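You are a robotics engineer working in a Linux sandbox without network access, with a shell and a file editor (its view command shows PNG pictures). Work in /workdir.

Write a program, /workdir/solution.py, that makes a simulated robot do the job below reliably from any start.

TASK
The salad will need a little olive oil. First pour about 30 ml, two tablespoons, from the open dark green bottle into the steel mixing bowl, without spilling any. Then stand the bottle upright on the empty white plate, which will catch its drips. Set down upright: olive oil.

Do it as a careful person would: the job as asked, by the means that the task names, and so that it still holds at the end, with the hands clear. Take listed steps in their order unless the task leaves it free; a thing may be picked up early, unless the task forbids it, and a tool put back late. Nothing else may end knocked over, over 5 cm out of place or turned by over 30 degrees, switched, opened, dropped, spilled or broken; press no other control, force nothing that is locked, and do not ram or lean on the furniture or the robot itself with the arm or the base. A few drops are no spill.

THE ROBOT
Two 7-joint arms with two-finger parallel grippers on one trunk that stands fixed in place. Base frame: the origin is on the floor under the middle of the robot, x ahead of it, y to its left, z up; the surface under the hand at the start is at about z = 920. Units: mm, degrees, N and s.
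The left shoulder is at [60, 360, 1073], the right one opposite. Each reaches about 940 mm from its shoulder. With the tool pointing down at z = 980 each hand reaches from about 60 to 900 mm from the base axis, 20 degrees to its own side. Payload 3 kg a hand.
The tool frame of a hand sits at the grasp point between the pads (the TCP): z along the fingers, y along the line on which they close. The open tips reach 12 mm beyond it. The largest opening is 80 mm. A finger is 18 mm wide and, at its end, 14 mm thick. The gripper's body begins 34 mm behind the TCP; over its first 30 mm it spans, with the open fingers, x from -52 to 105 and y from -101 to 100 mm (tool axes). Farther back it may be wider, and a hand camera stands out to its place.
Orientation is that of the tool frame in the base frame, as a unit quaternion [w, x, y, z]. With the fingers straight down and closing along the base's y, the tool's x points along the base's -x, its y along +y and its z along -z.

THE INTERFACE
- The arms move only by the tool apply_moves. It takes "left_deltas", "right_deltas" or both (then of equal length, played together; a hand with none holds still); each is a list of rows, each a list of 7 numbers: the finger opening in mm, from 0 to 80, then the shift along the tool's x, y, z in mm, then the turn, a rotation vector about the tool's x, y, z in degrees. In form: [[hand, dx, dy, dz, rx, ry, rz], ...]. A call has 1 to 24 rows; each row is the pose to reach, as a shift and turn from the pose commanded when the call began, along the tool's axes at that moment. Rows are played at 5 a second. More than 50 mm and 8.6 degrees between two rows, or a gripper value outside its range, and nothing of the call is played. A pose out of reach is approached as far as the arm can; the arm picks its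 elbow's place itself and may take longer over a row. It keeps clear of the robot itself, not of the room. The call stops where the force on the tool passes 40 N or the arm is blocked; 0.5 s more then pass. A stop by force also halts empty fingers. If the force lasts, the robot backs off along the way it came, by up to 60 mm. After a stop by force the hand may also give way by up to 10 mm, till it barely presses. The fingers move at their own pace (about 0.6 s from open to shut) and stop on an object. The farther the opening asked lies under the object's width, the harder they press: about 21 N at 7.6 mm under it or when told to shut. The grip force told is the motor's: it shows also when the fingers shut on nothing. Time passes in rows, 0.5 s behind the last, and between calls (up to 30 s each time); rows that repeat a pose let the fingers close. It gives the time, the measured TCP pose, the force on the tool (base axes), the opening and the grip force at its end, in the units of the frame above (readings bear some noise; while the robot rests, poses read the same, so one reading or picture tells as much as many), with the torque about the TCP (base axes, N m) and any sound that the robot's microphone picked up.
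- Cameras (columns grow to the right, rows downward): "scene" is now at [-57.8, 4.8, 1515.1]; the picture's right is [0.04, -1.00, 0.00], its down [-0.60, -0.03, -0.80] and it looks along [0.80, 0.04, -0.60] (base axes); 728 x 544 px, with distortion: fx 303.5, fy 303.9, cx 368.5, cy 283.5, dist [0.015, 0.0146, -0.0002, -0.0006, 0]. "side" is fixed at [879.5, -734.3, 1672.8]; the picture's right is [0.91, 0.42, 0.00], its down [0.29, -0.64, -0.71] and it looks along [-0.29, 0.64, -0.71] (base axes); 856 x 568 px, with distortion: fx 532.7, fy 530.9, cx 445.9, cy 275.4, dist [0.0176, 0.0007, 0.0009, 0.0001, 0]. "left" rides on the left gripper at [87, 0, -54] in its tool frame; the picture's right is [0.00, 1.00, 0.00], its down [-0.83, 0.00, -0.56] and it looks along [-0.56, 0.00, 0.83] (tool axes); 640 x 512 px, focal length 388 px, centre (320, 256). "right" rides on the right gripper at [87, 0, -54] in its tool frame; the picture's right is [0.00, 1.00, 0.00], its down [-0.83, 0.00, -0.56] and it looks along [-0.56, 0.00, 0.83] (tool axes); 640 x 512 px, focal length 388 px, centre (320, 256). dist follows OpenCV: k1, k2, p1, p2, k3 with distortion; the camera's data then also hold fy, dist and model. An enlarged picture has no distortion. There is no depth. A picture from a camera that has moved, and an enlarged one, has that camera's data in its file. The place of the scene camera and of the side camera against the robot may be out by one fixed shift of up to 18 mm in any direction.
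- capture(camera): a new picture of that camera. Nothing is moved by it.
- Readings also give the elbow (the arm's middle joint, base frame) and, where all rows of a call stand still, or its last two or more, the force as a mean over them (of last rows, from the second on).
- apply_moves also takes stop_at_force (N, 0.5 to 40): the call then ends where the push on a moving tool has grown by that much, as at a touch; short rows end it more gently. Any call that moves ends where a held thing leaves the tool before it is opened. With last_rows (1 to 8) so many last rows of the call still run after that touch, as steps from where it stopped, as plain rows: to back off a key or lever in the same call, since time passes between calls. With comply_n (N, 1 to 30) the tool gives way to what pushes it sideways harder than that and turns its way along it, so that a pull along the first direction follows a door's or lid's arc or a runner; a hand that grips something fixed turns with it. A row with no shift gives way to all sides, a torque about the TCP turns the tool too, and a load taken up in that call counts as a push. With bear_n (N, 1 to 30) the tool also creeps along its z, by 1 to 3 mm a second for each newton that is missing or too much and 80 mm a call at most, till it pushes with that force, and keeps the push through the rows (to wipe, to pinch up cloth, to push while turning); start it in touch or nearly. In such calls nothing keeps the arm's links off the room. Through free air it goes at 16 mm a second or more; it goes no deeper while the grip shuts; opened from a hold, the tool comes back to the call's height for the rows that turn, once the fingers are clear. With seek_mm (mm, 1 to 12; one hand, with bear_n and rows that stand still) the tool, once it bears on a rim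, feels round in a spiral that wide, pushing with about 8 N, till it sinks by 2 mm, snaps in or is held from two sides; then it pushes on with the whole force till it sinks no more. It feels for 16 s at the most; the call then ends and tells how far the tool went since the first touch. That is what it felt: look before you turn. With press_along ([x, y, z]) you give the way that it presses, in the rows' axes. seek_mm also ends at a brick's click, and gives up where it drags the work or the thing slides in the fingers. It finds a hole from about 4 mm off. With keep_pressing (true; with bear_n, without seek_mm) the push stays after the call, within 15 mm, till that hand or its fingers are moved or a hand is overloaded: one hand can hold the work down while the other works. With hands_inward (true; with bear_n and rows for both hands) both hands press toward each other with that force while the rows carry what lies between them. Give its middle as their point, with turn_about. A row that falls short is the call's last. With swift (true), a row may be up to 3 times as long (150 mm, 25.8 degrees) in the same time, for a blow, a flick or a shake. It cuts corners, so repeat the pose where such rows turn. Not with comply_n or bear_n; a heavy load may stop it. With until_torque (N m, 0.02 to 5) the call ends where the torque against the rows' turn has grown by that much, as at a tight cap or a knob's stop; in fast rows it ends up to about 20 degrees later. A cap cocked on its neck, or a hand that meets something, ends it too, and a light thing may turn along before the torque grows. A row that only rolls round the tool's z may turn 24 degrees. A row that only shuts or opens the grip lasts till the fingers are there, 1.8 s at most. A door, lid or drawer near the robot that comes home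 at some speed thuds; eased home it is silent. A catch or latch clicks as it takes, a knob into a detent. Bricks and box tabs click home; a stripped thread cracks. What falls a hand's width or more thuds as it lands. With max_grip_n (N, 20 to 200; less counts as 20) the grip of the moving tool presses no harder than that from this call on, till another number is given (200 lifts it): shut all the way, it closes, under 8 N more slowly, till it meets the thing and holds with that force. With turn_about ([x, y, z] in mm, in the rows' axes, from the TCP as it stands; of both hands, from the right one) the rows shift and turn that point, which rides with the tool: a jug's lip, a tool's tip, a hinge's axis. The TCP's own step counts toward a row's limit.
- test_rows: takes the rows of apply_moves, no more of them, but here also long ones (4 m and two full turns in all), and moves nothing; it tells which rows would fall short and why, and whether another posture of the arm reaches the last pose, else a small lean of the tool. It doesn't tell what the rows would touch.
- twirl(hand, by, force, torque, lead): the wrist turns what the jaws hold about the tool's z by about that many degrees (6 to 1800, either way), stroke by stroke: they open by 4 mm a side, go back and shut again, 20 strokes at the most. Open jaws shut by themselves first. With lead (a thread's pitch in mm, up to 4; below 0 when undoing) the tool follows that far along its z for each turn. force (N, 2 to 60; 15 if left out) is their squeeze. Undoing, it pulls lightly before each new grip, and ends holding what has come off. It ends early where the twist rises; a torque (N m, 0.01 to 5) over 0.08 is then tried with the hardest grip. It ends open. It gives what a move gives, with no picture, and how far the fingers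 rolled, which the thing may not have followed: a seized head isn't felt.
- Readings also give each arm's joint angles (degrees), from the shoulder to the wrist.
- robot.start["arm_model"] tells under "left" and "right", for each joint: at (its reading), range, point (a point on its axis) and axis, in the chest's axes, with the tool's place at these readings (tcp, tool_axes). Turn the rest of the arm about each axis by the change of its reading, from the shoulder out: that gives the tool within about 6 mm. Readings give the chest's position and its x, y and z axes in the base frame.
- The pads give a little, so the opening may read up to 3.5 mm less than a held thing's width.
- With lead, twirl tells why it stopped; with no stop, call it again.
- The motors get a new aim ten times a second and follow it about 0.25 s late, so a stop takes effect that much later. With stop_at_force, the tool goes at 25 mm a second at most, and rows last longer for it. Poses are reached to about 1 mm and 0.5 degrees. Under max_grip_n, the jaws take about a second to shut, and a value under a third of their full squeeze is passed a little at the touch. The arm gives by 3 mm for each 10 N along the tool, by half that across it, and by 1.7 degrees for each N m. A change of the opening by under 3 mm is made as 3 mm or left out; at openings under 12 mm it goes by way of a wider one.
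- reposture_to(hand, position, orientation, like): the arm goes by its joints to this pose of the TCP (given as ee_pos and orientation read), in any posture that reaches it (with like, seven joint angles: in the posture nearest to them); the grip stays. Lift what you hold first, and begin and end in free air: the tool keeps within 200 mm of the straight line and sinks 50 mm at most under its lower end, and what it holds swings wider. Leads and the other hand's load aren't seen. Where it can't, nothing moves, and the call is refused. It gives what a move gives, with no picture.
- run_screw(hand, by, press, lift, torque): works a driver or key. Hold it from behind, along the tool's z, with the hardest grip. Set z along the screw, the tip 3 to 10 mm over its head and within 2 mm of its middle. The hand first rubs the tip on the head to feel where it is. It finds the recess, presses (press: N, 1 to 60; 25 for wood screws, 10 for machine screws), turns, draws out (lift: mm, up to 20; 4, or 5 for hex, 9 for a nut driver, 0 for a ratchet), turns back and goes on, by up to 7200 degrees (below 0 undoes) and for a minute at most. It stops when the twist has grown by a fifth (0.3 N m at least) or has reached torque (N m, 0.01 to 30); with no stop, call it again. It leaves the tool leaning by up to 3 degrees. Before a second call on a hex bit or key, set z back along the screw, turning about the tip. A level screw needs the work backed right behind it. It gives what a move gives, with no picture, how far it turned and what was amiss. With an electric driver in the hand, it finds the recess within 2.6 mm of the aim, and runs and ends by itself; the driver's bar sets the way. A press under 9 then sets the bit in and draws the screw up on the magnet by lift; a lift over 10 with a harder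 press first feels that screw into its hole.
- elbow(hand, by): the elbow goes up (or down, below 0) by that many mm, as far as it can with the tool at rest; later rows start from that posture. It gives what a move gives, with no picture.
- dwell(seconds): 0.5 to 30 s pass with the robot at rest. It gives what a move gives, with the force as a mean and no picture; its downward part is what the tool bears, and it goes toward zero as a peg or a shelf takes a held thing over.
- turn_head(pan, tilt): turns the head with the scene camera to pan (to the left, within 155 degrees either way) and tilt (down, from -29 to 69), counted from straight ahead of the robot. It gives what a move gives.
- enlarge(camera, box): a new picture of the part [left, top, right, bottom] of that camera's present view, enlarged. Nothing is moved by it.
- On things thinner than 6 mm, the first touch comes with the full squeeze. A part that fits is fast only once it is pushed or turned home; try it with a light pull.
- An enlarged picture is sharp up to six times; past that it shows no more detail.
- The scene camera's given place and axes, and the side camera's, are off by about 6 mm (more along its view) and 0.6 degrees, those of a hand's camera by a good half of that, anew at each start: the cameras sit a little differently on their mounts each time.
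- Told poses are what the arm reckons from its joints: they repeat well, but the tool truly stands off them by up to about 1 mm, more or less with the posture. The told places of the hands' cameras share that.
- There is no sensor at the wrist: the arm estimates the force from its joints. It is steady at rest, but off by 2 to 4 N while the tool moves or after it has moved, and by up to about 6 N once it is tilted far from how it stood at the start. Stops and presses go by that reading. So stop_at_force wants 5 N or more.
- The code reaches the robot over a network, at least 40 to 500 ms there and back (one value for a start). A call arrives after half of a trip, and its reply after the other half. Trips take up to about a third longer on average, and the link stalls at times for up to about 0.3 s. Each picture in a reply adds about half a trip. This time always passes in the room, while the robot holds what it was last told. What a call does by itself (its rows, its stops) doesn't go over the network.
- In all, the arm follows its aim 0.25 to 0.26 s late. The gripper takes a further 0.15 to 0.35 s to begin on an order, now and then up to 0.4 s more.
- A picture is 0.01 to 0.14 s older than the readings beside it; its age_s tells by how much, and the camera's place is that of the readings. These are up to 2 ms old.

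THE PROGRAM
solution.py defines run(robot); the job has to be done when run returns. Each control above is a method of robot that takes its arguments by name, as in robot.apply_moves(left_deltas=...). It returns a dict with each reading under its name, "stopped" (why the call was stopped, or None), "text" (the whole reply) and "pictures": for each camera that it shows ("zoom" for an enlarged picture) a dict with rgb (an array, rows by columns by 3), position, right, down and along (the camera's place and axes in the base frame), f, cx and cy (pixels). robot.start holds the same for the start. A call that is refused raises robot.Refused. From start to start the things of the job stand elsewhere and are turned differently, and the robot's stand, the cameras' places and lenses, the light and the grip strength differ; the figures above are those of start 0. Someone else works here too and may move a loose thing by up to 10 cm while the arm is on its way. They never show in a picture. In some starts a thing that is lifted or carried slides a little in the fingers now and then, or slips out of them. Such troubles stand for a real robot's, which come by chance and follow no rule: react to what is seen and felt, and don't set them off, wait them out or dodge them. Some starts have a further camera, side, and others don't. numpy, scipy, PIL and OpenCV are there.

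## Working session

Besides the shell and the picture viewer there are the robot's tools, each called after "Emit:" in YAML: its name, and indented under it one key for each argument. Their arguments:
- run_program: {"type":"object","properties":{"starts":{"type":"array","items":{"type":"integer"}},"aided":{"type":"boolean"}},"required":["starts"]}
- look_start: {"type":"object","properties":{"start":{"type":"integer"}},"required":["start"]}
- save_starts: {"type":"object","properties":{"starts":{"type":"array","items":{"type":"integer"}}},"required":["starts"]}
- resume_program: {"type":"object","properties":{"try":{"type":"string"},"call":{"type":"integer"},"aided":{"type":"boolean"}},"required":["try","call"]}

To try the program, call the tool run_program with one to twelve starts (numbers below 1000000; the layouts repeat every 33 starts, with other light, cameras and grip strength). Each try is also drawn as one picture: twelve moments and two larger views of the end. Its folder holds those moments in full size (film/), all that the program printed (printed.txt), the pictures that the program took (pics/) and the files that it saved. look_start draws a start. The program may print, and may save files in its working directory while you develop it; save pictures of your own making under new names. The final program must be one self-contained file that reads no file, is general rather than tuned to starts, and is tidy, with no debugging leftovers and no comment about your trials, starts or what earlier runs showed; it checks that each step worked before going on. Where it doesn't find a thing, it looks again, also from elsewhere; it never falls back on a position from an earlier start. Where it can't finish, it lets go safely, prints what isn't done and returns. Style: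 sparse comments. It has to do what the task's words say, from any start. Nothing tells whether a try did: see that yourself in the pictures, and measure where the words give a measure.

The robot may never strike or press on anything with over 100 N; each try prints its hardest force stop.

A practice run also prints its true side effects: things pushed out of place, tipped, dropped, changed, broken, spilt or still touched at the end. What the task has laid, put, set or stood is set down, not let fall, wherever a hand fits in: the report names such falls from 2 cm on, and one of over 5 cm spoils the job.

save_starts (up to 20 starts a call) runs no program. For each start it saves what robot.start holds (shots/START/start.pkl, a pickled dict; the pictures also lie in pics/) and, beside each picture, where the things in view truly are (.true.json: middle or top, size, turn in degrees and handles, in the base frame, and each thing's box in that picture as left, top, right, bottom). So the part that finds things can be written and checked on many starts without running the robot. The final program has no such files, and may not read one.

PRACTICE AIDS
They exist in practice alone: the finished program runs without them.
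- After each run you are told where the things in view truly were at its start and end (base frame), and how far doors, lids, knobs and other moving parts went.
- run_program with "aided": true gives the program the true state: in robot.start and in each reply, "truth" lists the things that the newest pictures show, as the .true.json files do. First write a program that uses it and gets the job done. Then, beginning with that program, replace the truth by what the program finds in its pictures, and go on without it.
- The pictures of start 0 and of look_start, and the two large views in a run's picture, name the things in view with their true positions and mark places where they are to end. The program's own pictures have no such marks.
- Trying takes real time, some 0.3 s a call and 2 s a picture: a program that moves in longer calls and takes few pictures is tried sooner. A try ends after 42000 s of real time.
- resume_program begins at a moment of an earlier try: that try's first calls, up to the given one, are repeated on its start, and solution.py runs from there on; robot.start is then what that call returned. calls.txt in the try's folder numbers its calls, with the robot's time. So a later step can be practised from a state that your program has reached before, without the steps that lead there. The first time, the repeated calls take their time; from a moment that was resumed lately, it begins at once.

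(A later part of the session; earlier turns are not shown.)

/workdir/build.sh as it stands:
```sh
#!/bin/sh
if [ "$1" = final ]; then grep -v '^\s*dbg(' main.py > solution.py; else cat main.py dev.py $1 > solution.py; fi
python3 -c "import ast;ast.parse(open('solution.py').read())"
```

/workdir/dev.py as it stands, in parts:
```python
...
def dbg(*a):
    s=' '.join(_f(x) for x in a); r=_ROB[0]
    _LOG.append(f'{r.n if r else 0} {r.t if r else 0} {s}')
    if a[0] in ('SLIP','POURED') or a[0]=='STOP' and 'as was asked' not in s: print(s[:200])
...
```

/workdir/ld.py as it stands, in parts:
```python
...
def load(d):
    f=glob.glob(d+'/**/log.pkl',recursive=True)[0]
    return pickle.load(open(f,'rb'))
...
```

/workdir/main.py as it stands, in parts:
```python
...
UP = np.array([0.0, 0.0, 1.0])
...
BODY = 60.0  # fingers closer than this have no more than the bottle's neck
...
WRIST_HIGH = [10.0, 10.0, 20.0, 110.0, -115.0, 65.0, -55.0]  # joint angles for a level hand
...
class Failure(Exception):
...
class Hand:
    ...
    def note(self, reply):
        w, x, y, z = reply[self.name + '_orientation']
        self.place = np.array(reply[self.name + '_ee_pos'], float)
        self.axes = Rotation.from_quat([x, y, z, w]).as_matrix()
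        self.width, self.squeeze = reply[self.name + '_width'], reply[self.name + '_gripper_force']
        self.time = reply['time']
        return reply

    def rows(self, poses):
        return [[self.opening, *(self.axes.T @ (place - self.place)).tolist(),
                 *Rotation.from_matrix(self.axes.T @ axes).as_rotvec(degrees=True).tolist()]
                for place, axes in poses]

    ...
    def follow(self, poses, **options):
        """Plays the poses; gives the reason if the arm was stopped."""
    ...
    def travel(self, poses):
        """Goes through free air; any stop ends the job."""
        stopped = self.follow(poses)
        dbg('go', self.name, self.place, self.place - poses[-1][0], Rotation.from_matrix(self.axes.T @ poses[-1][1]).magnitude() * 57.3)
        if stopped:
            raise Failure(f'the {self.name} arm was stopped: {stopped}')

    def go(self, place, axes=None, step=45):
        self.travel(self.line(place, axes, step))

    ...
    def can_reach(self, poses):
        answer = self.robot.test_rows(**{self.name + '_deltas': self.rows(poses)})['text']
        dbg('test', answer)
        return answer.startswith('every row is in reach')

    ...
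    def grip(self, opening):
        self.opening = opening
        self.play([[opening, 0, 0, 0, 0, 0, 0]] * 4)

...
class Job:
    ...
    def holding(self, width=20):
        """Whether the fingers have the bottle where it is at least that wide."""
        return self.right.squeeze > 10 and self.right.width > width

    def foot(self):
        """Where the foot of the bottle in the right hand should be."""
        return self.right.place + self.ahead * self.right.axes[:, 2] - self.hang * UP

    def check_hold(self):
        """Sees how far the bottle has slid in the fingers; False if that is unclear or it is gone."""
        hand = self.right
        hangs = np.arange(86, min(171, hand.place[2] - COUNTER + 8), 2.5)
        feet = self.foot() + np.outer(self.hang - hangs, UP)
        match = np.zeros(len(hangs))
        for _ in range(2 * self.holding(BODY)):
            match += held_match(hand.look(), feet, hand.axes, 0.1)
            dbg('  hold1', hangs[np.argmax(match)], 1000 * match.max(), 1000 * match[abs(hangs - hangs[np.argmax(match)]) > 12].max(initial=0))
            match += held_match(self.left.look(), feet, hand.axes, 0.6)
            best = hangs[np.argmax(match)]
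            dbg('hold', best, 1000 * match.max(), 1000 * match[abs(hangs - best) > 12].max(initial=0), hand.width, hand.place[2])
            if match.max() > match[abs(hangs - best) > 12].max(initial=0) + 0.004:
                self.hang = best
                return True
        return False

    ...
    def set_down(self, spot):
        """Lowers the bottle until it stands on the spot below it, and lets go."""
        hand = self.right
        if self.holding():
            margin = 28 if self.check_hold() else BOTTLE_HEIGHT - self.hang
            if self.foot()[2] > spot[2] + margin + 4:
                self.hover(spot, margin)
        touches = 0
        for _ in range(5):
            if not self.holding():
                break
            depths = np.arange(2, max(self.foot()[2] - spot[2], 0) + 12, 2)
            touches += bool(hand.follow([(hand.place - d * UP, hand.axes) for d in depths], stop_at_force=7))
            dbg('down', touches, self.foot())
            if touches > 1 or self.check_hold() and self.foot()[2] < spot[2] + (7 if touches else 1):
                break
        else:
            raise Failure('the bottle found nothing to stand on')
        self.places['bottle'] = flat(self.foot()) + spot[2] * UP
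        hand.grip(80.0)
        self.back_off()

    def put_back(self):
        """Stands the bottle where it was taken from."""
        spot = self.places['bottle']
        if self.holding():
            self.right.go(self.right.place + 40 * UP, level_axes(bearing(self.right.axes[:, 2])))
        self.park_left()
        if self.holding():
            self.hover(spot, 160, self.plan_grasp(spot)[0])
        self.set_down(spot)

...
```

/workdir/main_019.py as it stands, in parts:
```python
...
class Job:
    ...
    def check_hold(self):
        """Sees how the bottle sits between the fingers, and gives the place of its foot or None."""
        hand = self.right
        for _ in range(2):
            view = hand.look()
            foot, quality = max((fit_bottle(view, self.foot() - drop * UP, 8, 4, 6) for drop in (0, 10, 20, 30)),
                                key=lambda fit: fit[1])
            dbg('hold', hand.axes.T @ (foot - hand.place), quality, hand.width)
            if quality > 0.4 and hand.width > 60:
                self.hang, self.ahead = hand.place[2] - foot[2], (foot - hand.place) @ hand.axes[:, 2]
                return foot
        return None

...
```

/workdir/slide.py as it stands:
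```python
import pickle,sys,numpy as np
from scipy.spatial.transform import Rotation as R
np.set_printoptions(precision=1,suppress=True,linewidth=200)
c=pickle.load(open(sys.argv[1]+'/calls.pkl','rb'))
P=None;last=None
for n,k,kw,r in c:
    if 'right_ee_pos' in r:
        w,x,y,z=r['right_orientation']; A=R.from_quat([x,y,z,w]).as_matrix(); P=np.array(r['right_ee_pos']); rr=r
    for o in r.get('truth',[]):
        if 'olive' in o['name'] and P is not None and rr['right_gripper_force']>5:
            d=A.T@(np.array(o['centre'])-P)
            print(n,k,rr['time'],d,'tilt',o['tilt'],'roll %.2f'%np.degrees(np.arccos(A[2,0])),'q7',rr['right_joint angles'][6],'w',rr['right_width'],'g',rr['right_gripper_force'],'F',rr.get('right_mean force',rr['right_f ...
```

```bash
cd /workdir && python3 slide.py runs/020_start36 2>/dev/null | cut -c1-130 | awk 'NR<22 || NR>48' | head -60
```

```text
20 apply_moves 29.1 [17.2 -0.8  7.4] tilt 0 roll 0.00 q7 -55.3 w 76.8 g 22.0 F [1.54, -0.68, -0.79] z 1016.8
21 apply_moves 31.9 [17.  -0.6  7.2] tilt 0 roll 0.08 q7 -66.4 w 76.8 g 22.0 F [0.8, -0.5, -6.1] z 1141.0
22 capture 31.9 [17.  -0.6  7.2] tilt 0 roll 0.08 q7 -66.4 w 76.8 g 22.0 F [0.8, -0.5, -6.1] z 1141.0
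23 capture 31.9 [17.  -0.6  7.2] tilt 0 roll 0.08 q7 -66.4 w 76.8 g 22.0 F [0.8, -0.5, -6.1] z 1141.0
24 apply_moves 35.7 [17.  -0.8  6.9] tilt 0 roll 0.11 q7 -54.2 w 76.8 g 21.7 F [2.1, -0.2, -6.4] z 1210.0
25 capture 35.7 [17.  -0.8  6.9] tilt 0 roll 0.11 q7 -54.2 w 76.8 g 21.7 F [2.1, -0.2, -6.4] z 1210.0
26 capture 35.7 [17.  -0.8  6.9] tilt 0 roll 0.11 q7 -54.2 w 76.8 g 21.7 F [2.1, -0.2, -6.4] z 1210.0
27 apply_moves 40.0 [17.2 -0.7  7.1] tilt 0 roll 0.11 q7 -54.2 w 76.8 g 21.8 F [2.2, 0.9, -7.2] z 1209.8
28 capture 40.0 [17.2 -0.7  7.1] tilt 0 roll 0.11 q7 -54.2 w 76.8 g 21.8 F [2.2, 0.9, -7.2] z 1209.8
29 enlarge 40.0 [17.2 -0.7  7.1] tilt 0 roll 0.11 q7 -54.2 w 76.8 g 21.8 F [2.2, 0.9, -7.2] z 1209.8
30 enlarge 40.0 [17.2 -0.7  7.1] tilt 0 roll 0.11 q7 -54.2 w 76.8 g 21.8 F [2.2, 0.9, -7.2] z 1209.8
31 apply_moves 45.2 [14.8 -0.7  7.7] tilt 1 roll 0.18 q7 -43.1 w 76.0 g 19.7 F [0.4, 0.8, -7.3] z 1164.2
32 apply_moves 47.8 [14.9 -0.6  7.7] tilt 1 roll 0.18 q7 -43.1 w 76.0 g 20.3 F [-0.7, 0.3, -7.1] z 1164.1
33 capture 47.8 [14.9 -0.6  7.7] tilt 1 roll 0.18 q7 -43.1 w 76.0 g 20.3 F [-0.7, 0.3, -7.1] z 1164.1
34 capture 47.8 [14.9 -0.6  7.7] tilt 1 roll 0.18 q7 -43.1 w 76.0 g 20.3 F [-0.7, 0.3, -7.1] z 1164.1
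35 capture 47.8 [14.9 -0.6  7.7] tilt 1 roll 0.18 q7 -43.1 w 76.0 g 20.3 F [-0.7, 0.3, -7.1] z 1164.1
36 apply_moves 50.4 [14.8 -0.5  7.4] tilt 0 roll 0.18 q7 -43.5 w 76.0 g 20.3 F [-0.8, 1.3, -6.8] z 1165.2
37 apply_moves 53.8 [10.   0.8  7.3] tilt 72 roll 71.58 q7 -107.7 w 76.0 g 19.9 F [0.3, 1.4, -6.9] z 1110.1
38 enlarge 53.8 [10.7  0.5  8. ] tilt 72 roll 71.58 q7 -107.7 w 76.0 g 19.9 F [0.3, 1.4, -6.9] z 1110.1
39 apply_moves 55.7 [9.8 0.3 7.5] tilt 90 roll 89.48 q7 -124.9 w 76.0 g 20.1 F [0.1, 0.9, -7.5] z 1105.6
40 enlarge 55.7 [9.8 0.3 7.5] tilt 90 roll 89.48 q7 -124.9 w 76.0 g 20.1 F [0.1, 0.9, -7.5] z 1105.6
68 enlarge 76.0 [9.9 0.2 8.2] tilt 94 roll 93.66 q7 -129.2 w 76.0 g 19.6 F [0.2, 0.1, -6.7] z 1105.4
69 apply_moves 77.5 [9.9 0.2 8.2] tilt 94 roll 93.66 q7 -129.2 w 76.0 g 20.5 F [0.3, 0.2, -6.8] z 1105.4
70 enlarge 77.5 [9.9 0.2 8.2] tilt 94 roll 93.66 q7 -129.2 w 76.0 g 20.5 F [0.3, 0.2, -6.8] z 1105.4
71 apply_moves 79.0 [9.9 0.2 8.2] tilt 94 roll 93.66 q7 -129.2 w 76.0 g 19.9 F [0.2, 0.2, -6.9] z 1105.4
72 enlarge 79.0 [9.9 0.2 8.2] tilt 94 roll 93.66 q7 -129.2 w 76.0 g 19.9 F [0.2, 0.2, -6.9] z 1105.4
73 apply_moves 80.5 [9.9 0.2 8.2] tilt 94 roll 93.66 q7 -129.2 w 76.0 g 19.7 F [0.4, 0.1, -6.7] z 1105.4
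74 enlarge 80.5 [9.9 0.2 8.2] tilt 94 roll 93.66 q7 -129.2 w 76.0 g 19.7 F [0.4, 0.1, -6.7] z 1105.4
75 apply_moves 81.9 [9.9 0.2 8.2] tilt 94 roll 93.66 q7 -129.2 w 76.0 g 20.2 F [0.2, 0.2, -6.7] z 1105.4
76 enlarge 81.9 [9.9 0.2 8.2] tilt 94 roll 93.66 q7 -129.2 w 76.0 g 20.2 F [0.2, 0.2, -6.7] z 1105.4
77 apply_moves 84.0 [10.4 -0.4  8.4] tilt 72 roll 72.28 q7 -108.5 w 76.0 g 19.9 F [0.0, 0.8, -7.2] z 1111.2
78 enlarge 84.0 [ 9.7 -0.2  7.7] tilt 72 roll 72.28 q7 -108.5 w 76.0 g 19.9 F [0.0, 0.8, -7.2] z 1111.2
79 dwell 87.3 [ 9.7 -0.1  7.8] tilt 72 roll 72.43 q7 -108.6 w 76.0 g 20.4 F [0.09, 0.78, -7.16] z 1111.2
80 apply_moves 90.7 [ 2.8 -0.7  7.7] tilt 1 roll 0.00 q7 -43.5 w 76.0 g 20.0 F [-1.5, 3.2, -6.2] z 1165.2
81 apply_moves 94.1 [ 2.9 -0.5  7.6] tilt 1 roll 0.08 q7 -43.1 w 76.0 g 20.7 F [0.2, 1.3, -6.2] z 1165.1
82 apply_moves 97.9 [-12.2  -0.4   8.2] tilt 3 roll 0.08 q7 -54.8 w 76.0 g 20.1 F [1.0, 0.1, -6.0] z 1211.2
83 capture 97.9 [-11.2  -0.4   8.2] tilt 2 roll 0.08 q7 -54.8 w 76.0 g 20.1 F [1.0, 0.1, -6.0] z 1211.2
84 capture 97.9 [-11.2  -0.4   8.2] tilt 2 roll 0.08 q7 -54.8 w 76.0 g 20.1 F [1.0, 0.1, -6.0] z 1211.2
85 apply_moves 102.2 [-11.5  -0.9   8.2] tilt 2 roll 0.00 q7 -54.8 w 76.0 g 20.1 F [2.3, 0.8, -5.7] z 1211.5
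86 capture 102.2 [-11.5  -0.9   8.2] tilt 2 roll 0.00 q7 -54.8 w 76.0 g 20.1 F [2.3, 0.8, -5.7] z 1211.5
87 enlarge 102.2 [-11.5  -0.9   8.2] tilt 2 roll 0.00 q7 -54.8 w 76.0 g 20.1 F [2.3, 0.8, -5.7] z 1211.5
88 enlarge 102.2 [-11.5  -0.9   8.2] tilt 2 roll 0.00 q7 -54.8 w 76.0 g 20.1 F [2.3, 0.8, -5.7] z 1211.5
89 apply_moves 104.7 [-12.2  -0.7   7.7] tilt 2 roll 0.00 q7 -54.7 w 76.0 g 20.5 F [1.4, -0.2, -5.4] z 1210.2
90 apply_moves 108.1 [-11.4  -0.7   7.9] tilt 2 roll 0.00 q7 -54.7 w 76.0 g 20.0 F [1.2, 0.7, -5.7] z 1210.4
91 capture 108.1 [-12.4  -0.7   7.9] tilt 2 roll 0.00 q7 -54.7 w 76.0 g 20.0 F [1.2, 0.7, -5.7] z 1210.4
92 test_rows 108.1 [-12.4  -0.7   7.9] tilt 2 roll 0.00 q7 -54.7 w 76.0 g 20.0 F [1.2, 0.7, -5.7] z 1210.4
93 apply_moves 111.9 [-11.7  -0.1   8.2] tilt 3 roll 0.33 q7 -48.9 w 76.0 g 19.8 F [2.6, -0.3, -5.6] z 1155.7
94 capture 111.9 [-11.7  -0.1   8.2] tilt 3 roll 0.33 q7 -48.9 w 76.0 g 19.8 F [2.6, -0.3, -5.6] z 1155.7
95 capture 111.9 [-11.7  -0.1   8.2] tilt 3 roll 0.33 q7 -48.9 w 76.0 g 19.8 F [2.6, -0.3, -5.6] z 1155.7
96 capture 111.9 [-11.7  -0.1   8.2] tilt 3 roll 0.33 q7 -48.9 w 76.0 g 19.8 F [2.6, -0.3, -5.6] z 1155.7
97 apply_moves 115.0 [-11.4  -1.    8. ] tilt 2 roll 0.36 q7 -43.3 w 76.0 g 20.1 F [2.5, 0.8, -5.1] z 1091.4
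98 capture 115.0 [-11.4  -0.    8. ] tilt 2 roll 0.36 q7 -43.3 w 76.0 g 20.1 F [2.5, 0.8, -5.1] z 1091.4
99 capture 115.0 [-11.4  -0.    8. ] tilt 2 roll 0.36 q7 -43.3 w 76.0 g 20.1 F [2.5, 0.8, -5.1] z 1091.4
100 capture 115.0 [-11.4  -0.    8. ] tilt 2 roll 0.36 q7 -43.3 w 76.0 g 20.1 F [2.5, 0.8, -5.1] z 1091.4
101 capture 115.0 [-11.4  -0.    8. ] tilt 2 roll 0.36 q7 -43.3 w 76.0 g 20.1 F [2.5, 0.8, -5.1] z 1091.4
102 capture 115.0 [-11.4  -0.    8. ] tilt 2 roll 0.36 q7 -43.3 w 76.0 g 20.1 F [2.5, 0.8, -5.1] z 1091.4
103 apply_moves 118.9 [-16.6  -0.1   7.9] tilt 4 roll 0.18 q7 -42.9 w 76.0 g 19.9 F [2.2, 0.2, -6.2] z 1082.6
104 apply_moves 122.8 [-16.9  -0.6   7.7] tilt 4 roll 0.08 q7 -40.9 w 76.0 g 19.9 F [2.4, -0.7, -3.2] z 1058.9
105 capture 122.8 [-16.9  -0.6   7.7] tilt 4 roll 0.08 q7 -40.9 w 76.0 g 19.9 F [2.4, -0.7, -3.2] z 1058.9
106 capture 122.8 [-16.9  -0.6   7.7] tilt 4 roll 0.08 q7 -40.9 w 76.0 g 19.9 F [2.4, -0.7, -3.2] z 1058.9
```

View /workdir/runs/020_start36/film.png

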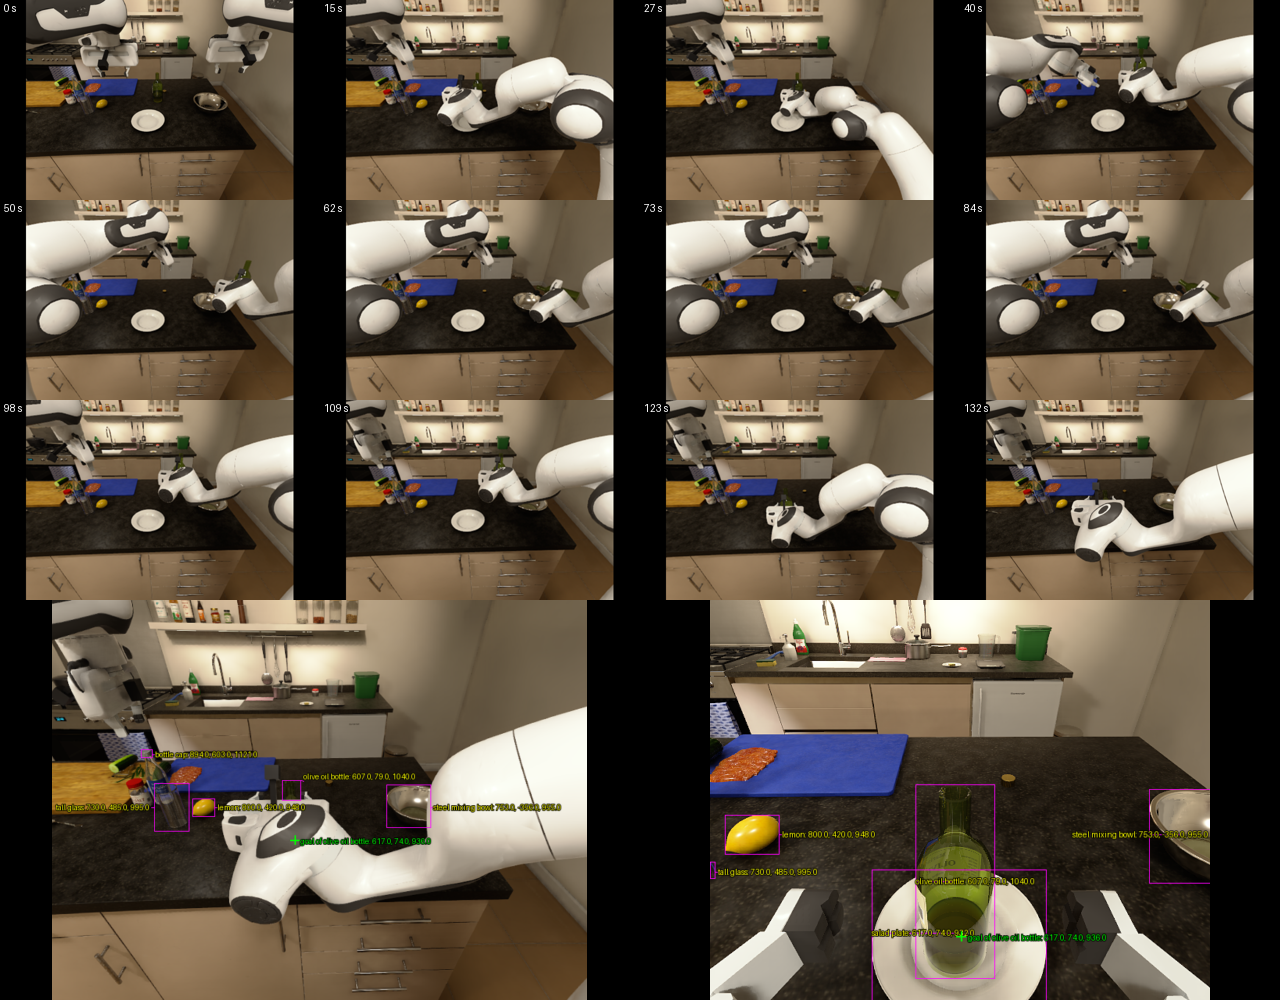

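```bash
cd /workdir && cat > ov_slip.py <<'EOF'

# override: staged mishaps, chosen by the layout
def _case(self):
    x=[o for o in self.robot.start['truth'] if 'olive' in o['name']][0]['centre'][0]
    return {698:'neck',827:'lost',673:'fail'}.get(round(x))
_li=Job.lift; _ro=Job.read_oil; _fb=Job.face_bowl
def _lift(self):
    if _case(self)=='neck' and not hasattr(self,'o1'):
        self.o1=1; h=self.right; p=h.place
        h.go(p-50*h.axes[:,2],step=15); h.go(h.place+104*UP); h.go(p+104*UP-4*h.axes[:,2],step=15)
    return _li(self)
def _read_oil(self):
    if _case(self)=='lost' and not hasattr(self,'o2'):
        self.o2=1; self.set_down(self.places['bottle']); self.right.go(self.right.place+200*UP); self.right.grip(0.0)
    return _ro(self)
def _face_bowl(self):
    if _case(self)=='fail':
        _fb(self); raise Failure('the bowl could not be kept in sight')
    return _fb(self)
Job.lift=_lift; Job.read_oil=_read_oil; Job.face_bowl=_face_bowl
EOF
./build.sh ov_slip.py
```

```text
(no output)
```

Emit:
run_program:
  starts: [67,77,78]
  aided: true

```text
start 67: the program ran to its end; ended at 167 s after 139 calls; force stops 0; side effects: none; picture: runs/021_start67/film.png
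truly, at the start (base frame, mm): olive oil bottle middle [698.0, 102.0, 1034.0], turned -101.0 degrees; steel mixing bowl middle [884.0, -183.0, 955.0], turned -145.0 degrees; salad plate middle [449.0, 255.0, 932.0], turned 179.0 degrees
truly, at the end (base frame, mm): olive oil bottle middle [452.0, 255.0, 1040.0], turned -80.0 degrees; steel mixing bowl middle [884.0, -183.0, 955.0], turned -145.0 degrees; salad plate middle [449.0, 255.0, 932.0], turned 179.0 degrees; tall glass middle [680.0, 585.0, 995.0], turned -90.0 degrees
truly, parts that move: top end island unit drawer slides from 0 (shut) to 475 (open) mm: 0 at the start, 0 to 0 on the way, 0 at the end; second end island unit drawer slides from 0 (shut) to 475 (open) mm: 0 at the start, 0 to 0 on the way, 0 at the end
SLIP lift 95.60 26.20 21.30
POURED 210.97 183.07 27.90 30.37 2.47
Poured 28 ml; the bottle stands on the plate.

start 77: the program ran to its end; ended at 171 s after 174 calls; force stops 0; side effects: none; picture: runs/021_start77/film.png
truly, at the start (base frame, mm): olive oil bottle middle [827.0, -39.0, 1034.0], turned -26.0 degrees; steel mixing bowl middle [691.0, -300.0, 955.0], turned -28.0 degrees; salad plate middle [468.0, 17.0, 932.0], turned -169.0 degrees
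truly, at the end (base frame, mm): olive oil bottle middle [464.0, 13.0, 1040.0], turned -5.0 degrees; steel mixing bowl middle [691.0, -300.0, 955.0], turned -28.0 degrees; salad plate middle [468.0, 17.0, 932.0], turned -169.0 degrees; tall glass middle [680.0, 485.0, 995.0], turned -90.0 degrees; bottle cap middle [844.0, 603.0, 1121.0], turned -65.0 degrees; lemon middle [750.0, 420.0, 948.0], turned -50.0 degrees
truly, parts that move: top end island unit drawer slides from 0 (shut) to 475 (open) mm: 0 at the start, 0 to 0 on the way, 0 at the end; second end island unit drawer slides from 0 (shut) to 475 (open) mm: 0 at the start, 0 to 0 on the way, 0 at the end
SLIP regrasp 96.00 0.00 23.50
POURED 162.12 132.68 29.44 30.40 0.97
Poured 29 ml; the bottle stands on the plate.

start 78: the program ran to its end; ended at 72 s after 46 calls; force stops 0; side effects: none; picture: runs/021_start78/film.png
truly, at the start (base frame, mm): olive oil bottle middle [673.0, -91.0, 1034.0], turned -44.0 degrees; steel mixing bowl middle [805.0, -322.0, 955.0], turned 31.0 degrees; salad plate middle [650.0, 198.0, 932.0], turned -95.0 degrees
truly, at the end (base frame, mm): olive oil bottle middle [673.0, -92.0, 1034.0], turned -44.0 degrees; steel mixing bowl middle [805.0, -322.0, 955.0], turned 31.0 degrees; salad plate middle [650.0, 198.0, 932.0], turned -95.0 degrees; top end island unit drawer middle [657.0, -210.0, 788.0], slid to 0.0 (shut 0.0, open 475.0); tall glass middle [730.0, 485.0, 995.0], turned -90.0 degrees
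truly, parts that move: top end island unit drawer slides from 0 (shut) to 475 (open) mm: 0 at the start, 0 to 0 on the way, 0 at the end; second end island unit drawer slides from 0 (shut) to 475 (open) mm: 0 at the start, 0 to 0 on the way, 0 at the end
Not done: pouring the oil and standing the bottle on the plate, because the bowl could not be kept in sight.
```

```bash
cd /workdir && grep -v '   q ' runs/021_start67/log.txt | sed -n '/SLIP/,+22p' | cut -c1-170; python3 summ.py 021; python3 - <<'EOF'
import re
s=open('main.py').read()
# names defined but used once only (outside dbg lines)
t='\n'.join(l for l in s.split('\n') if not l.strip().startswith('dbg('))
for n in re.findall(r'^\s*def (\w+)',t,re.M)+re.findall(r'^([A-Z_]+)\b',t,re.M):
    if len(re.findall(r'\b'+n+r'\b',t))<2: print('unused',n)
print(max(len(l) for l in t.split('\n')))
EOF
python3 -m pyflakes --version
```

```text
24 37.8 SLIP lift 95.60 26.20 21.30
25 39.5 go right [ 690.5  102.6 1148.1] [ 0.12 -0.24  0.1 ] 0.55
26 43.7 STOP right stopped in row 17 (right hand): the force on the tool changed by as much as was asked; the commanded pose now lies on the row's line, as far along as t
26 43.7 down 1 [ 697.03  102.   1024.19]
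27 45.2 STOP right stopped in row 4 (right hand): the force on the tool changed by as much as was asked; the commanded pose now lies on the row's line, as far along as th
27 45.2 down 2 [ 696.63  101.49 1024.  ]
29 49.4 go right [ 655.7  104.2 1119.1] [ 0.44  0.07 -0.6 ] 0.11
30 51.2 go right [ 585.6  109.  1169.8] [-0.24  0.45  0.71] 0.11
31 51.2 test every row is in reach
32 52.8 go right [ 585.7  108.8 1236. ] [ 0.1 -0.2  0. ] 0.14
33 54.3 go right [ 467.3  118.  1235.2] [ 0.09  0.22 -0.8 ] 0.15
34 55.9 go right [ 466.5  117.5 1146.9] [-0.71 -0.28  0.9 ] 0.29
35 55.9   truth [701.0, 100.0, 1034.0] 0
35 55.9   bottle [700.97 101.23 920.13] 0.80
35 55.9 stage 230 [700.97 101.23 920.  ] [ 0.   -0.04  4.35]
36 58.6 go right [ 550.8  111.9 1015.4] [-0.55  0.05 -0.6 ] 0.33
37 58.6   truth [701.0, 100.0, 1034.0] 0
37 58.6   bottle [699.83 101.14 920.06] 0.95
37 58.6 stage 150 [699.83 101.14 920.  ] [ 0.    0.17 -1.13]
38 61.8 go right [ 636.3  105.4 1015.8] [ 1.31 -0.34 -0.2 ] 0.01
39 61.8   truth [701.0, 100.0, 1034.0] 0
39 61.8   near [700.04 100.74 919.85] 0.73
39 61.8 stage 65 [700.04 100.74 920.  ] [0.   0.38 0.24]
021_start67 hang [96 98 96 96 98 96 96 96] err [0 2 0 0 2 0 0 0] margin1 [ 8 12 23 22  5 19 17 13] margin [17 20 36 28 15 25 24 17]
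    bot 0.80 near 0.73 lev 1.00 bowl 1.00 plate 0.86 same 0.96 tests 0 st230 2 n 20 [' 210.97 183.07 27.90 30.37 2.47'] ['SLIP lift 95.60 26.20 21.30']
021_start77 hang [96 96 96 96 96 98 98 96 96 96 96] err [ 0  0  0 -1 -1  2  1 -1  0  0 -1] margin1 [18 14 40  9 13  6  8  2 19 21 20] margin [23 20 76 13 18 17 13 23 33 35 33]
    bot 0.89 near 0.65 lev 0.41 bowl 0.82 plate 0.87 same 0.96 tests 0 st230 3 n 24 [' 162.12 132.68 29.44 30.40 0.97'] ['SLIP regrasp 96.00 0.00 23.50']
021_start78 hang [96 96 96 98] err [-1  0  0  2] margin1 [15 19 11 19] margin [30 22 26 20]
    bot 0.78 near 0.68 lev 0.98 bowl 0.77 plate 1.00 same - tests 0 st230 1 n 0 [] []
unused run
115
python3.13: No module named pyflakes
```

```bash
cd /workdir && python3 - <<'EOF'
s=open('main.py').read()
def rep(a,b):
    global s
    assert s.count(a)==1,(s.count(a),a)
    s=s.replace(a,b)
rep('''        hand = self.right
        hangs = np.arange(86''','''        if not self.holding(BODY):
            return False
        hand = self.right
        hangs = np.arange(86''')
rep("for _ in range(2 * self.holding(BODY)):","for _ in range(2):")
rep('''        answer = self.robot.test_rows(**{self.name + '_deltas': self.rows(poses)})['text']
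''','''        answer = self.robot.test_rows(**{self.name + '_deltas': self.rows(poses)})['text']
''')
rep('''        stopped = self.follow(poses)
        dbg('go\'''','''        stopped = self.follow(poses)
        dbg('go\'''')
rep('''            if touches > 1 or self.check_hold() and self.foot()[2] < spot[2] + (7 if touches else 1):''',
    '''            if touches > 1 or (self.check_hold() and self.foot()[2] < spot[2] + (7 if touches else 1)):''')
rep('''        """Stands the bottle where it was taken from."""''','''        """Stands the bottle where it was taken from, or just opens the hand if it is empty."""''')
open('main.py','w').write(s)
EOF
./build.sh final && grep -n "dbg\|truth\|open(" solution.py; wc -l solution.py; sed -n '/^class Hand/,$p' solution.py
```

```text
879 solution.py
class Hand:
    def __init__(self, robot, name):
        self.robot, self.name = robot, name
        self.opening = 80.0
        self.mount = np.zeros(6)
        self.note(robot.start)

    def note(self, reply):
        w, x, y, z = reply[self.name + '_orientation']
        self.place = np.array(reply[self.name + '_ee_pos'], float)
        self.axes = Rotation.from_quat([x, y, z, w]).as_matrix()
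        self.width, self.squeeze = reply[self.name + '_width'], reply[self.name + '_gripper_force']
        self.time = reply['time']
        return reply

    def rows(self, poses):
        return [[self.opening, *(self.axes.T @ (place - self.place)).tolist(),
                 *Rotation.from_matrix(self.axes.T @ axes).as_rotvec(degrees=True).tolist()]
                for place, axes in poses]

    def play(self, rows, **options):
        return self.note(self.robot.apply_moves(**{self.name + '_deltas': rows}, **options))['stopped']

    def follow(self, poses, **options):
        """Plays the poses; gives the reason if the arm was stopped."""
        for i in range(0, len(poses), 24):
            stopped = self.play(self.rows(poses[i:i + 24]), **options)
            if stopped:
                return stopped
        return None

    def line(self, place, axes=None, step=45):
        swing = np.zeros(3) if axes is None else Rotation.from_matrix(self.axes.T @ axes).as_rotvec(degrees=True)
        count = max(np.linalg.norm(place - self.place) / step, np.linalg.norm(swing) / 7.5)
        t = np.linspace(0, 1, int(1.5 * count) + 2)[1:]
        return [(self.place + k * (place - self.place), self.axes @ turn(k * swing)) for k in t * t * (3 - 2 * t)]

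    def travel(self, poses):
        """Goes through free air; any stop ends the job."""
        stopped = self.follow(poses)
        if stopped:
            raise Failure(f'the {self.name} arm was stopped: {stopped}')

    def go(self, place, axes=None, step=45):
        self.travel(self.line(place, axes, step))

    def reach(self, place, axes, step=35):
        """Like go, and makes sure that the hand arrives."""
        for _ in range(3):
            self.go(place, axes, step)
            if np.linalg.norm(self.place - place) < 4 and np.trace(self.axes.T @ axes) > 2.998:
                return
        raise Failure(f'the {self.name} hand cannot reach its place')

    def can_reach(self, poses):
        answer = self.robot.test_rows(**{self.name + '_deltas': self.rows(poses)})['text']
        return answer.startswith('every row is in reach')

    def roll(self, degrees):
        if self.play([[self.opening, 0, 0, 0, 0, 0, degrees]]):
            raise Failure('the wrist was stopped')

    def wait(self, seconds):
        self.note(self.robot.dwell(seconds=seconds))

    def grip(self, opening):
        self.opening = opening
        self.play([[opening, 0, 0, 0, 0, 0, 0]] * 4)

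    def look(self):
        return View(self.robot.capture(camera=self.name)['pictures'][self.name], self.mount)

    def look_closely(self, view, point, reach):
        """Enlarges what lies within reach of the point in a view from the present pose."""
        half = reach * view.scale(point)
        size = np.array(view.light.shape[::-1])
        middle = np.clip(view.pixel(point), half, size - half)
        box = np.clip(np.r_[middle - half, middle + half], 0, np.r_[size, size]).round().astype(int)
        return View(self.robot.enlarge(camera=self.name, box=box.tolist())['pictures']['zoom'], self.mount)

    def calibrate(self):
        """Works out the camera's mount from the first picture and a new one, and gives that view."""
        pictures = [self.robot.start['pictures'][self.name],
                    self.robot.capture(camera=self.name)['pictures'][self.name]]
        mount = camera_mount([View(p) for p in pictures])
        if mount is not None:
            self.mount = mount
        return View(pictures[1], self.mount)


class Job:
    def __init__(self, robot):
        self.robot = robot
        self.left, self.right = Hand(robot, 'left'), Hand(robot, 'right')
        self.places = {}
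        self.hang = self.longest_hang = 0.0  # how far the bottle's foot is under the TCP
        self.ahead = AXIS_AHEAD
        self.pool, self.pool_error, self.poured = None, 0.0, 0.0
        self.to_do = ['pouring the oil', 'standing the bottle on the plate']

    # Looking

    def park_left(self):
        self.left.go(*camera_pose([480, 380, 1360], -50, 80))

    def lookouts(self):
        """New views of the counter, from ever more places."""
        for camera in ('scene', 'side'):
            if camera in self.robot.start['pictures']:
                yield View(self.robot.capture(camera=camera)['pictures'][camera])
        for eye, yaw in (([480, 380, 1360], -50), ([350, 330, 1380], -15), ([620, 450, 1370], -90)):
            self.left.go(*camera_pose(eye, yaw, 80))
            yield self.left.look()
        self.park_left()
        for pan in (-25, 25, 0):
            self.robot.turn_head(pan=pan, tilt=38)
            yield View(self.robot.capture(camera='scene')['pictures']['scene'])

    def locate(self, kind, *views):
        """Finds a thing in the given views, or else looks for it all round."""
        base = self.places[kind][2] - COUNTER if kind in self.places else 0.0
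        for source in (views, self.lookouts()):
            for view in source:
                place = find_bottle(view, WORK_AREA, base) if kind == 'bottle' else find_rim(view, kind, WORK_AREA)
                if place is not None:
                    self.places[kind] = place
                    return place
        raise Failure(f'the {kind} was not found')

    def survey(self):
        self.right.go(np.array([500.0, -230.0, 1330.0]), turn([0, 180, 0]))
        self.park_left()
        right, left = self.right.calibrate(), self.left.calibrate()
        self.locate('bowl', right, left)
        self.locate('plate', left, right)
        self.locate('bottle', left, right)
        x, y, z, w = Rotation.from_matrix(level_axes(-18)).as_quat().tolist()
        self.right.note(self.robot.reposture_to(hand='right', position=[660, -130, 1330],
                                                orientation=[w, x, y, z], like=WRIST_HIGH))

    def holding(self, width=20):
        """Whether the fingers have the bottle where it is at least that wide."""
        return self.right.squeeze > 10 and self.right.width > width

    def foot(self):
        """Where the foot of the bottle in the right hand should be."""
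        return self.right.place + self.ahead * self.right.axes[:, 2] - self.hang * UP

    def check_hold(self):
        """Sees how far the bottle has slid in the fingers; False if that is unclear or it is gone."""
        if not self.holding(BODY):
            return False
        hand = self.right
        hangs = np.arange(86, min(171, hand.place[2] - COUNTER + 8), 2.5)
        feet = self.foot() + np.outer(self.hang - hangs, UP)
        match = np.zeros(len(hangs))
        for _ in range(2):
            match += held_match(hand.look(), feet, hand.axes, 0.1)
            match += held_match(self.left.look(), feet, hand.axes, 0.6)
            best = hangs[np.argmax(match)]
            if match.max() > match[abs(hangs - best) > 12].max(initial=0) + 0.004:
                self.hang = best
                return True
        return False

    # Picking up and setting down

    def plan_grasp(self, foot, variant=0):
        """Tool axes and grip height that keep the hand and wrist clear of the bowl."""
        options = []
        for rank, offset in enumerate(np.roll([40, 30, 50, 20, 60], -variant)):
            axes = level_axes(bearing(foot - RIGHT_SHOULDER) - offset)
            _, aside, ahead = axes.T @ (self.places['bowl'] - foot)
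            room = [np.hypot(max(ahead + 35, -length - ahead, 0), max(abs(aside) - width, 0)) - RIMS['bowl'][0]
                    for length, width in ((280, 101), (450, 50))]
            height = 124 if room[1] < 15 else 112 if room[0] < 15 else 96
            options.append((height + 5 * rank, axes, height))
        options.sort(key=lambda option: option[0])
        for _, axes, height in options:
            grasp = foot + height * UP
            if self.right.can_reach([(grasp - 160 * axes[:, 2], axes), (grasp, axes)]):
                return axes, height
        return options[0][1:]

    def back_off(self):
        hand = self.right
        hand.go(hand.place - 35 * hand.axes[:, 2], step=8)
        hand.go(hand.place - 70 * hand.axes[:, 2] + 50 * UP, step=30)

    def close_in(self, foot, variant):
        """Brings the open fingers round the bottle, looking on the way; False if it is elsewhere."""
        hand, base = self.right, foot[2] - COUNTER
        axes, height = self.plan_grasp(foot, variant)
        forward = axes[:, 2]
        for back, lift, slack in ((230, 130, 45), (150, 0, 25), (65, 0, 10), (26, 0, 4)):
            goal = foot + (height + lift) * UP - back * forward
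            if lift:
                hand.go(hand.place + max(goal[2] + 90 - hand.place[2], 0) * UP)
                hand.go(goal + 90 * UP, axes)
            hand.go(goal, axes, step=40 if back > 100 else 15)
            view = hand.look()
            if back > 100:
                seen = find_bottle(view, around(foot, 150), base)
            else:
                seen, quality = fit_bottle(view, foot, 12, 6, 3)
                seen = flat(seen) + foot[2] * UP if quality > 0.4 else None
            if seen is None or gap(seen, foot) > slack:
                if not lift:
                    self.back_off()
                if seen is None:
                    self.locate('bottle', hand.look())
                else:
                    self.places['bottle'] = seen
                return False
            foot = self.places['bottle'] = seen
        hand.go(foot + height * UP - 24 * forward, axes, step=4)
        for _ in range(3):
            hand.follow(hand.line(foot + height * UP - AXIS_AHEAD * forward, axes, step=4), stop_at_force=8)
            seen, quality = fit_bottle(hand.look(), foot, 8, 4, 4)
            if quality < 0.4:
                break
            foot = self.places['bottle'] = flat(seen) + foot[2] * UP
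            self.hang, self.ahead = hand.place[2] - foot[2], (foot - hand.place) @ forward
            if self.ahead < AXIS_AHEAD + 2.5:
                return True
        self.back_off()
        return False

    def lift(self):
        """Grips and raises the bottle; if it does not come along, stands it back and gives False."""
        hand, hang = self.right, self.hang
        hand.grip(0.0)
        stopped = hand.follow(hand.line(hand.place + 125 * UP, step=20))
        if stopped or not self.check_hold() or self.hang > hang + 18:
            self.set_down(self.places['bottle'])
            return False
        self.longest_hang = max(hang + 12, 118)  # beyond this the pads near the bottle's shoulder
        return True

    def pick_up(self):
        for attempt in range(10):
            if self.close_in(self.places['bottle'], attempt // 2) and self.lift():
                return
        raise Failure('the bottle could not be picked up')

    def hover(self, spot, height, axes=None):
        """Carries the upright bottle until its foot is that high over the spot."""
        axes = level_axes(bearing(self.right.axes[:, 2])) if axes is None else axes
        self.right.reach(spot + (self.hang + height) * UP - self.ahead * axes[:, 2], axes)

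    def set_down(self, spot):
        """Lowers the bottle until it stands on the spot below it, and lets go."""
        hand = self.right
        if self.holding():
            margin = 28 if self.check_hold() else BOTTLE_HEIGHT - self.hang
            if self.foot()[2] > spot[2] + margin + 4:
                self.hover(spot, margin)
        touches = 0
        for _ in range(5):
            if not self.holding():
                break
            depths = np.arange(2, max(self.foot()[2] - spot[2], 0) + 12, 2)
            touches += bool(hand.follow([(hand.place - d * UP, hand.axes) for d in depths], stop_at_force=7))
            if touches > 1 or (self.check_hold() and self.foot()[2] < spot[2] + (7 if touches else 1)):
                break
        else:
            raise Failure('the bottle found nothing to stand on')
        self.places['bottle'] = flat(self.foot()) + spot[2] * UP
        hand.grip(80.0)
        self.back_off()

    def put_back(self):
        """Stands the bottle where it was taken from, or just opens the hand if it is empty."""
        spot = self.places['bottle']
        if self.holding():
            self.right.go(self.right.place + 40 * UP, level_axes(bearing(self.right.axes[:, 2])))
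        self.park_left()
        if self.holding():
            self.hover(spot, 160, self.plan_grasp(spot)[0])
        self.set_down(spot)

    def regrasp(self):
        self.put_back()
        self.pick_up()
        self.right.reach(STATION, level_axes(-20))

    def carrying(self, step):
        """Does a step with the bottle in hand; if it slips out, takes it up anew and starts over."""
        for _ in range(3):
            try:
                result = step()
                if self.holding(BODY):
                    return result
            except Failure:
                if self.holding(BODY):
                    raise
            self.regrasp()
        raise Failure('the bottle kept slipping out of the hand')

    # Pouring

    def read_oil(self):
        """Millilitres in the bottle, or None if the level cannot be made out."""
        self.right.reach(STATION, level_axes(-20))
        for yaw in (-85, -100, -72):
            self.check_hold()
            foot = self.foot()
            self.left.go(*camera_pose(foot + 22 * UP - 350 * heading(yaw), yaw, 40))
            view = self.left.look()
            readings = [oil_in_bottle(self.left.look_closely(view, foot + 33 * UP, 58), foot) for _ in range(2)]
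            if None not in readings and abs(readings[0] - readings[1]) < 2:
                return np.mean(readings)
        return None

    def pouring_pose(self, tilt):
        bowl = self.places['bowl']
        yaw = bearing(bowl - RIGHT_SHOULDER) - 45
        _, right, forward = level_axes(yaw).T
        place = bowl + (BOTTLE_HEIGHT - self.hang + 22) * right - (self.ahead + 4) * forward
        return place + (185 + 60 * max(1 - tilt / 80, 0)) * UP, level_axes(yaw, tilt)

    def face_bowl(self):
        """Holds the bottle beside the bowl, with the left camera on it; gives that camera's view."""
        for _ in range(4):
            bowl = self.places['bowl']
            self.right.reach(*self.pouring_pose(0))
            toward = unit(flat(bowl - [560, 220, 0]))
            distance = max(gap(bowl, np.array([560, 220, 0])) - 170, 380)
            self.left.go(*camera_pose(bowl - distance * toward + 370 * UP, bearing(toward), 62))
            view = self.left.look()
            seen = find_rim(view, 'bowl', around(bowl, 160))
            if seen is not None and gap(seen, bowl) < 20:
                self.places['bowl'] = seen
                return view
            self.park_left()
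            self.locate('bowl', view)
        raise Failure('the bowl could not be kept in sight')

    def tip(self, start, end):
        tilts = np.linspace(start, end, int(abs(end - start) / 6) + 2)[1:]
        self.right.travel([self.pouring_pose(tilt) for tilt in tilts])

    def read_pool(self, view):
        """Millilitres in the bowl, or None if it has been moved since the view was taken."""
        bowl = self.places['bowl']
        close = self.left.look_closely(view, bowl + 40 * UP, 135)
        if np.corrcoef(rim_pattern(view, bowl), rim_pattern(close, bowl))[0, 1] < 0.65:
            return None
        self.pool = self.pool or Pool(close, bowl)
        return max(self.pool.millilitres(close, bowl) - self.pool_error, self.poured)

    def trickle(self, view, tilt, limit):
        """Steers a thin stream until the bowl has enough; gives the last tilt and reading."""
        hand, times, amounts = self.right, [], []
        aim = WANTED_ML - (2 if self.poured > 15 else 0)  # a new stream begins with a gush
        self.tip(DRY_TILT, tilt)
        while tilt < limit and (amount := self.read_pool(view)) is not None:
            times.append(hand.time)
            amounts.append(amount)
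            flow = max(amount - np.interp(hand.time - 2.5, times, amounts), 0) / 2.5
            if amount + 1.3 * flow > aim:  # some is still on its way
                break
            wanted_flow = np.clip((WANTED_ML - amount) / 7, 0.8, 1.6)
            step = float(np.clip(0.25 * wanted_flow - 0.14 * flow, -0.5, 0.5))
            hand.roll(-step)
            tilt += step
        self.tip(tilt, DRY_TILT)
        amount = max([self.read_pool(view) or self.poured] + amounts[-1:])
        hand.wait(2)  # the last drops fall into the bowl
        return tilt, amount

    def pour(self, tilt, limit):
        view, amount = self.carrying(self.face_bowl), self.poured
        self.check_hold()
        self.right.reach(*self.pouring_pose(0))
        self.tip(0, DRY_TILT)
        if self.read_pool(view) is not None:
            tilt, amount = self.trickle(view, tilt, limit)
        self.tip(DRY_TILT, 0)
        self.park_left()
        return tilt, amount

    def pour_oil(self):
        """Pours by the pool's tint, then checks by the level in the bottle and tops up."""
        full = self.carrying(self.read_oil)
        tilt, limit = (80.0, 125.0) if full is None else (101.5 - full / 17, 111.5 - full / 17)
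        for _ in range(5):
            if self.hang > self.longest_hang:
                self.regrasp()
            last, shown = self.pour(tilt, limit)
            rest = self.carrying(self.read_oil)
            if full is None or rest is None or rest > full + 2:
                self.poured = shown
            else:
                self.poured = max(full - rest, shown + self.pool_error - 8)
            self.pool_error += shown - self.poured
            if self.poured > ENOUGH_ML:
                self.to_do.pop(0)
                return
            tilt, limit = max(last - 2, tilt), last + 3 + (WANTED_ML - self.poured) / 4
        raise Failure(f'only {self.poured:.0f} ml came out')

    # The plate

    def face_plate(self):
        """Holds the bottle just over the plate's middle, and gives that place."""
        eye = np.array([560.0, 500.0, 1370.0])
        for _ in range(5):
            self.right.reach(STATION, level_axes(-20))
            self.left.go(*camera_pose(eye, bearing(self.places['plate'] - eye), 85))
            plate = self.locate('plate', self.left.look())
            axes, _ = self.plan_grasp(plate)
            for height in (110, 45):
                self.hover(plate, height, axes)
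                self.check_hold()
                seen = fit_rim(self.left.look(), 'plate', plate, 0.4)
                if seen is None or gap(seen, plate) > 10:
                    self.hover(plate, 110)
                    break
            else:
                return plate
        raise Failure('the plate could not be kept in sight')

    def stand_on_plate(self):
        for _ in range(3):
            plate = self.carrying(self.face_plate)
            self.set_down(plate + PLATE_WELL * UP)
            self.right.go(self.right.place - 50 * self.right.axes[:, 2] + 90 * UP)
            views = self.left.look(), self.right.look()
            foot, quality = max((fit_bottle(view, self.places['bottle'], 8, 6, 3) for view in views),
                                key=lambda fit: fit[1])
            if quality < 0.5:
                foot = self.locate('bottle', *views)
            rims = [fit_rim(view, 'plate', foot) for view in views]
            if any(rim is not None and gap(rim, foot) < 25 for rim in rims):
                self.to_do.pop(0)
                return
            self.park_left()
            self.pick_up()
        raise Failure('the bottle would not stay in the middle of the plate')


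def run(robot):
    job = Job(robot)
    try:
        job.survey()
        job.pick_up()
        job.pour_oil()
        job.stand_on_plate()
        print(f'Poured {job.poured:.0f} ml; the bottle stands on the plate.')
    except (Failure, robot.Refused) as reason:
        print(f'Not done: {" and ".join(job.to_do)}, because {reason}.')
        try:
            if job.right.opening == 0:
                job.put_back()
        except (Failure, robot.Refused) as reason:
            print(f'The bottle could not be put back, because {reason}.')
```

```bash
cd /workdir && python3 - <<'EOF'
s=open('main.py').read()
def rep(a,b):
    global s
    assert s.count(a)==1,(s.count(a),a)
    s=s.replace(a,b)
rep('''"""Goes through free air; any stop ends the job."""''','''"""Goes through free air, where any stop is a failure."""''')
rep('''        self.right.note(self.robot.reposture_to(hand='right', position=[660, -130, 1330],
                                                orientation=[w, x, y, z], like=WRIST_HIGH))
''','''        reply = self.robot.reposture_to(hand='right', position=[660, -130, 1330],
                                        orientation=[w, x, y, z], like=WRIST_HIGH)
        if self.right.note(reply)['stopped']:
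            raise Failure('the right arm could not take up its posture')
''')
open('main.py','w').write(s)
import pickle,glob
print({rep.get('stopped','missing') for f in glob.glob('runs/02*/calls.pkl') for n,k,kw,rep in pickle.load(open(f,'rb')) if k=='reposture_to'})
EOF
./build.sh final && grep -c "dbg" solution.py; md5sum solution.py
```

```text
{None}
0
a14e0fd8cf23b522b4380de24ec77679  solution.py
```

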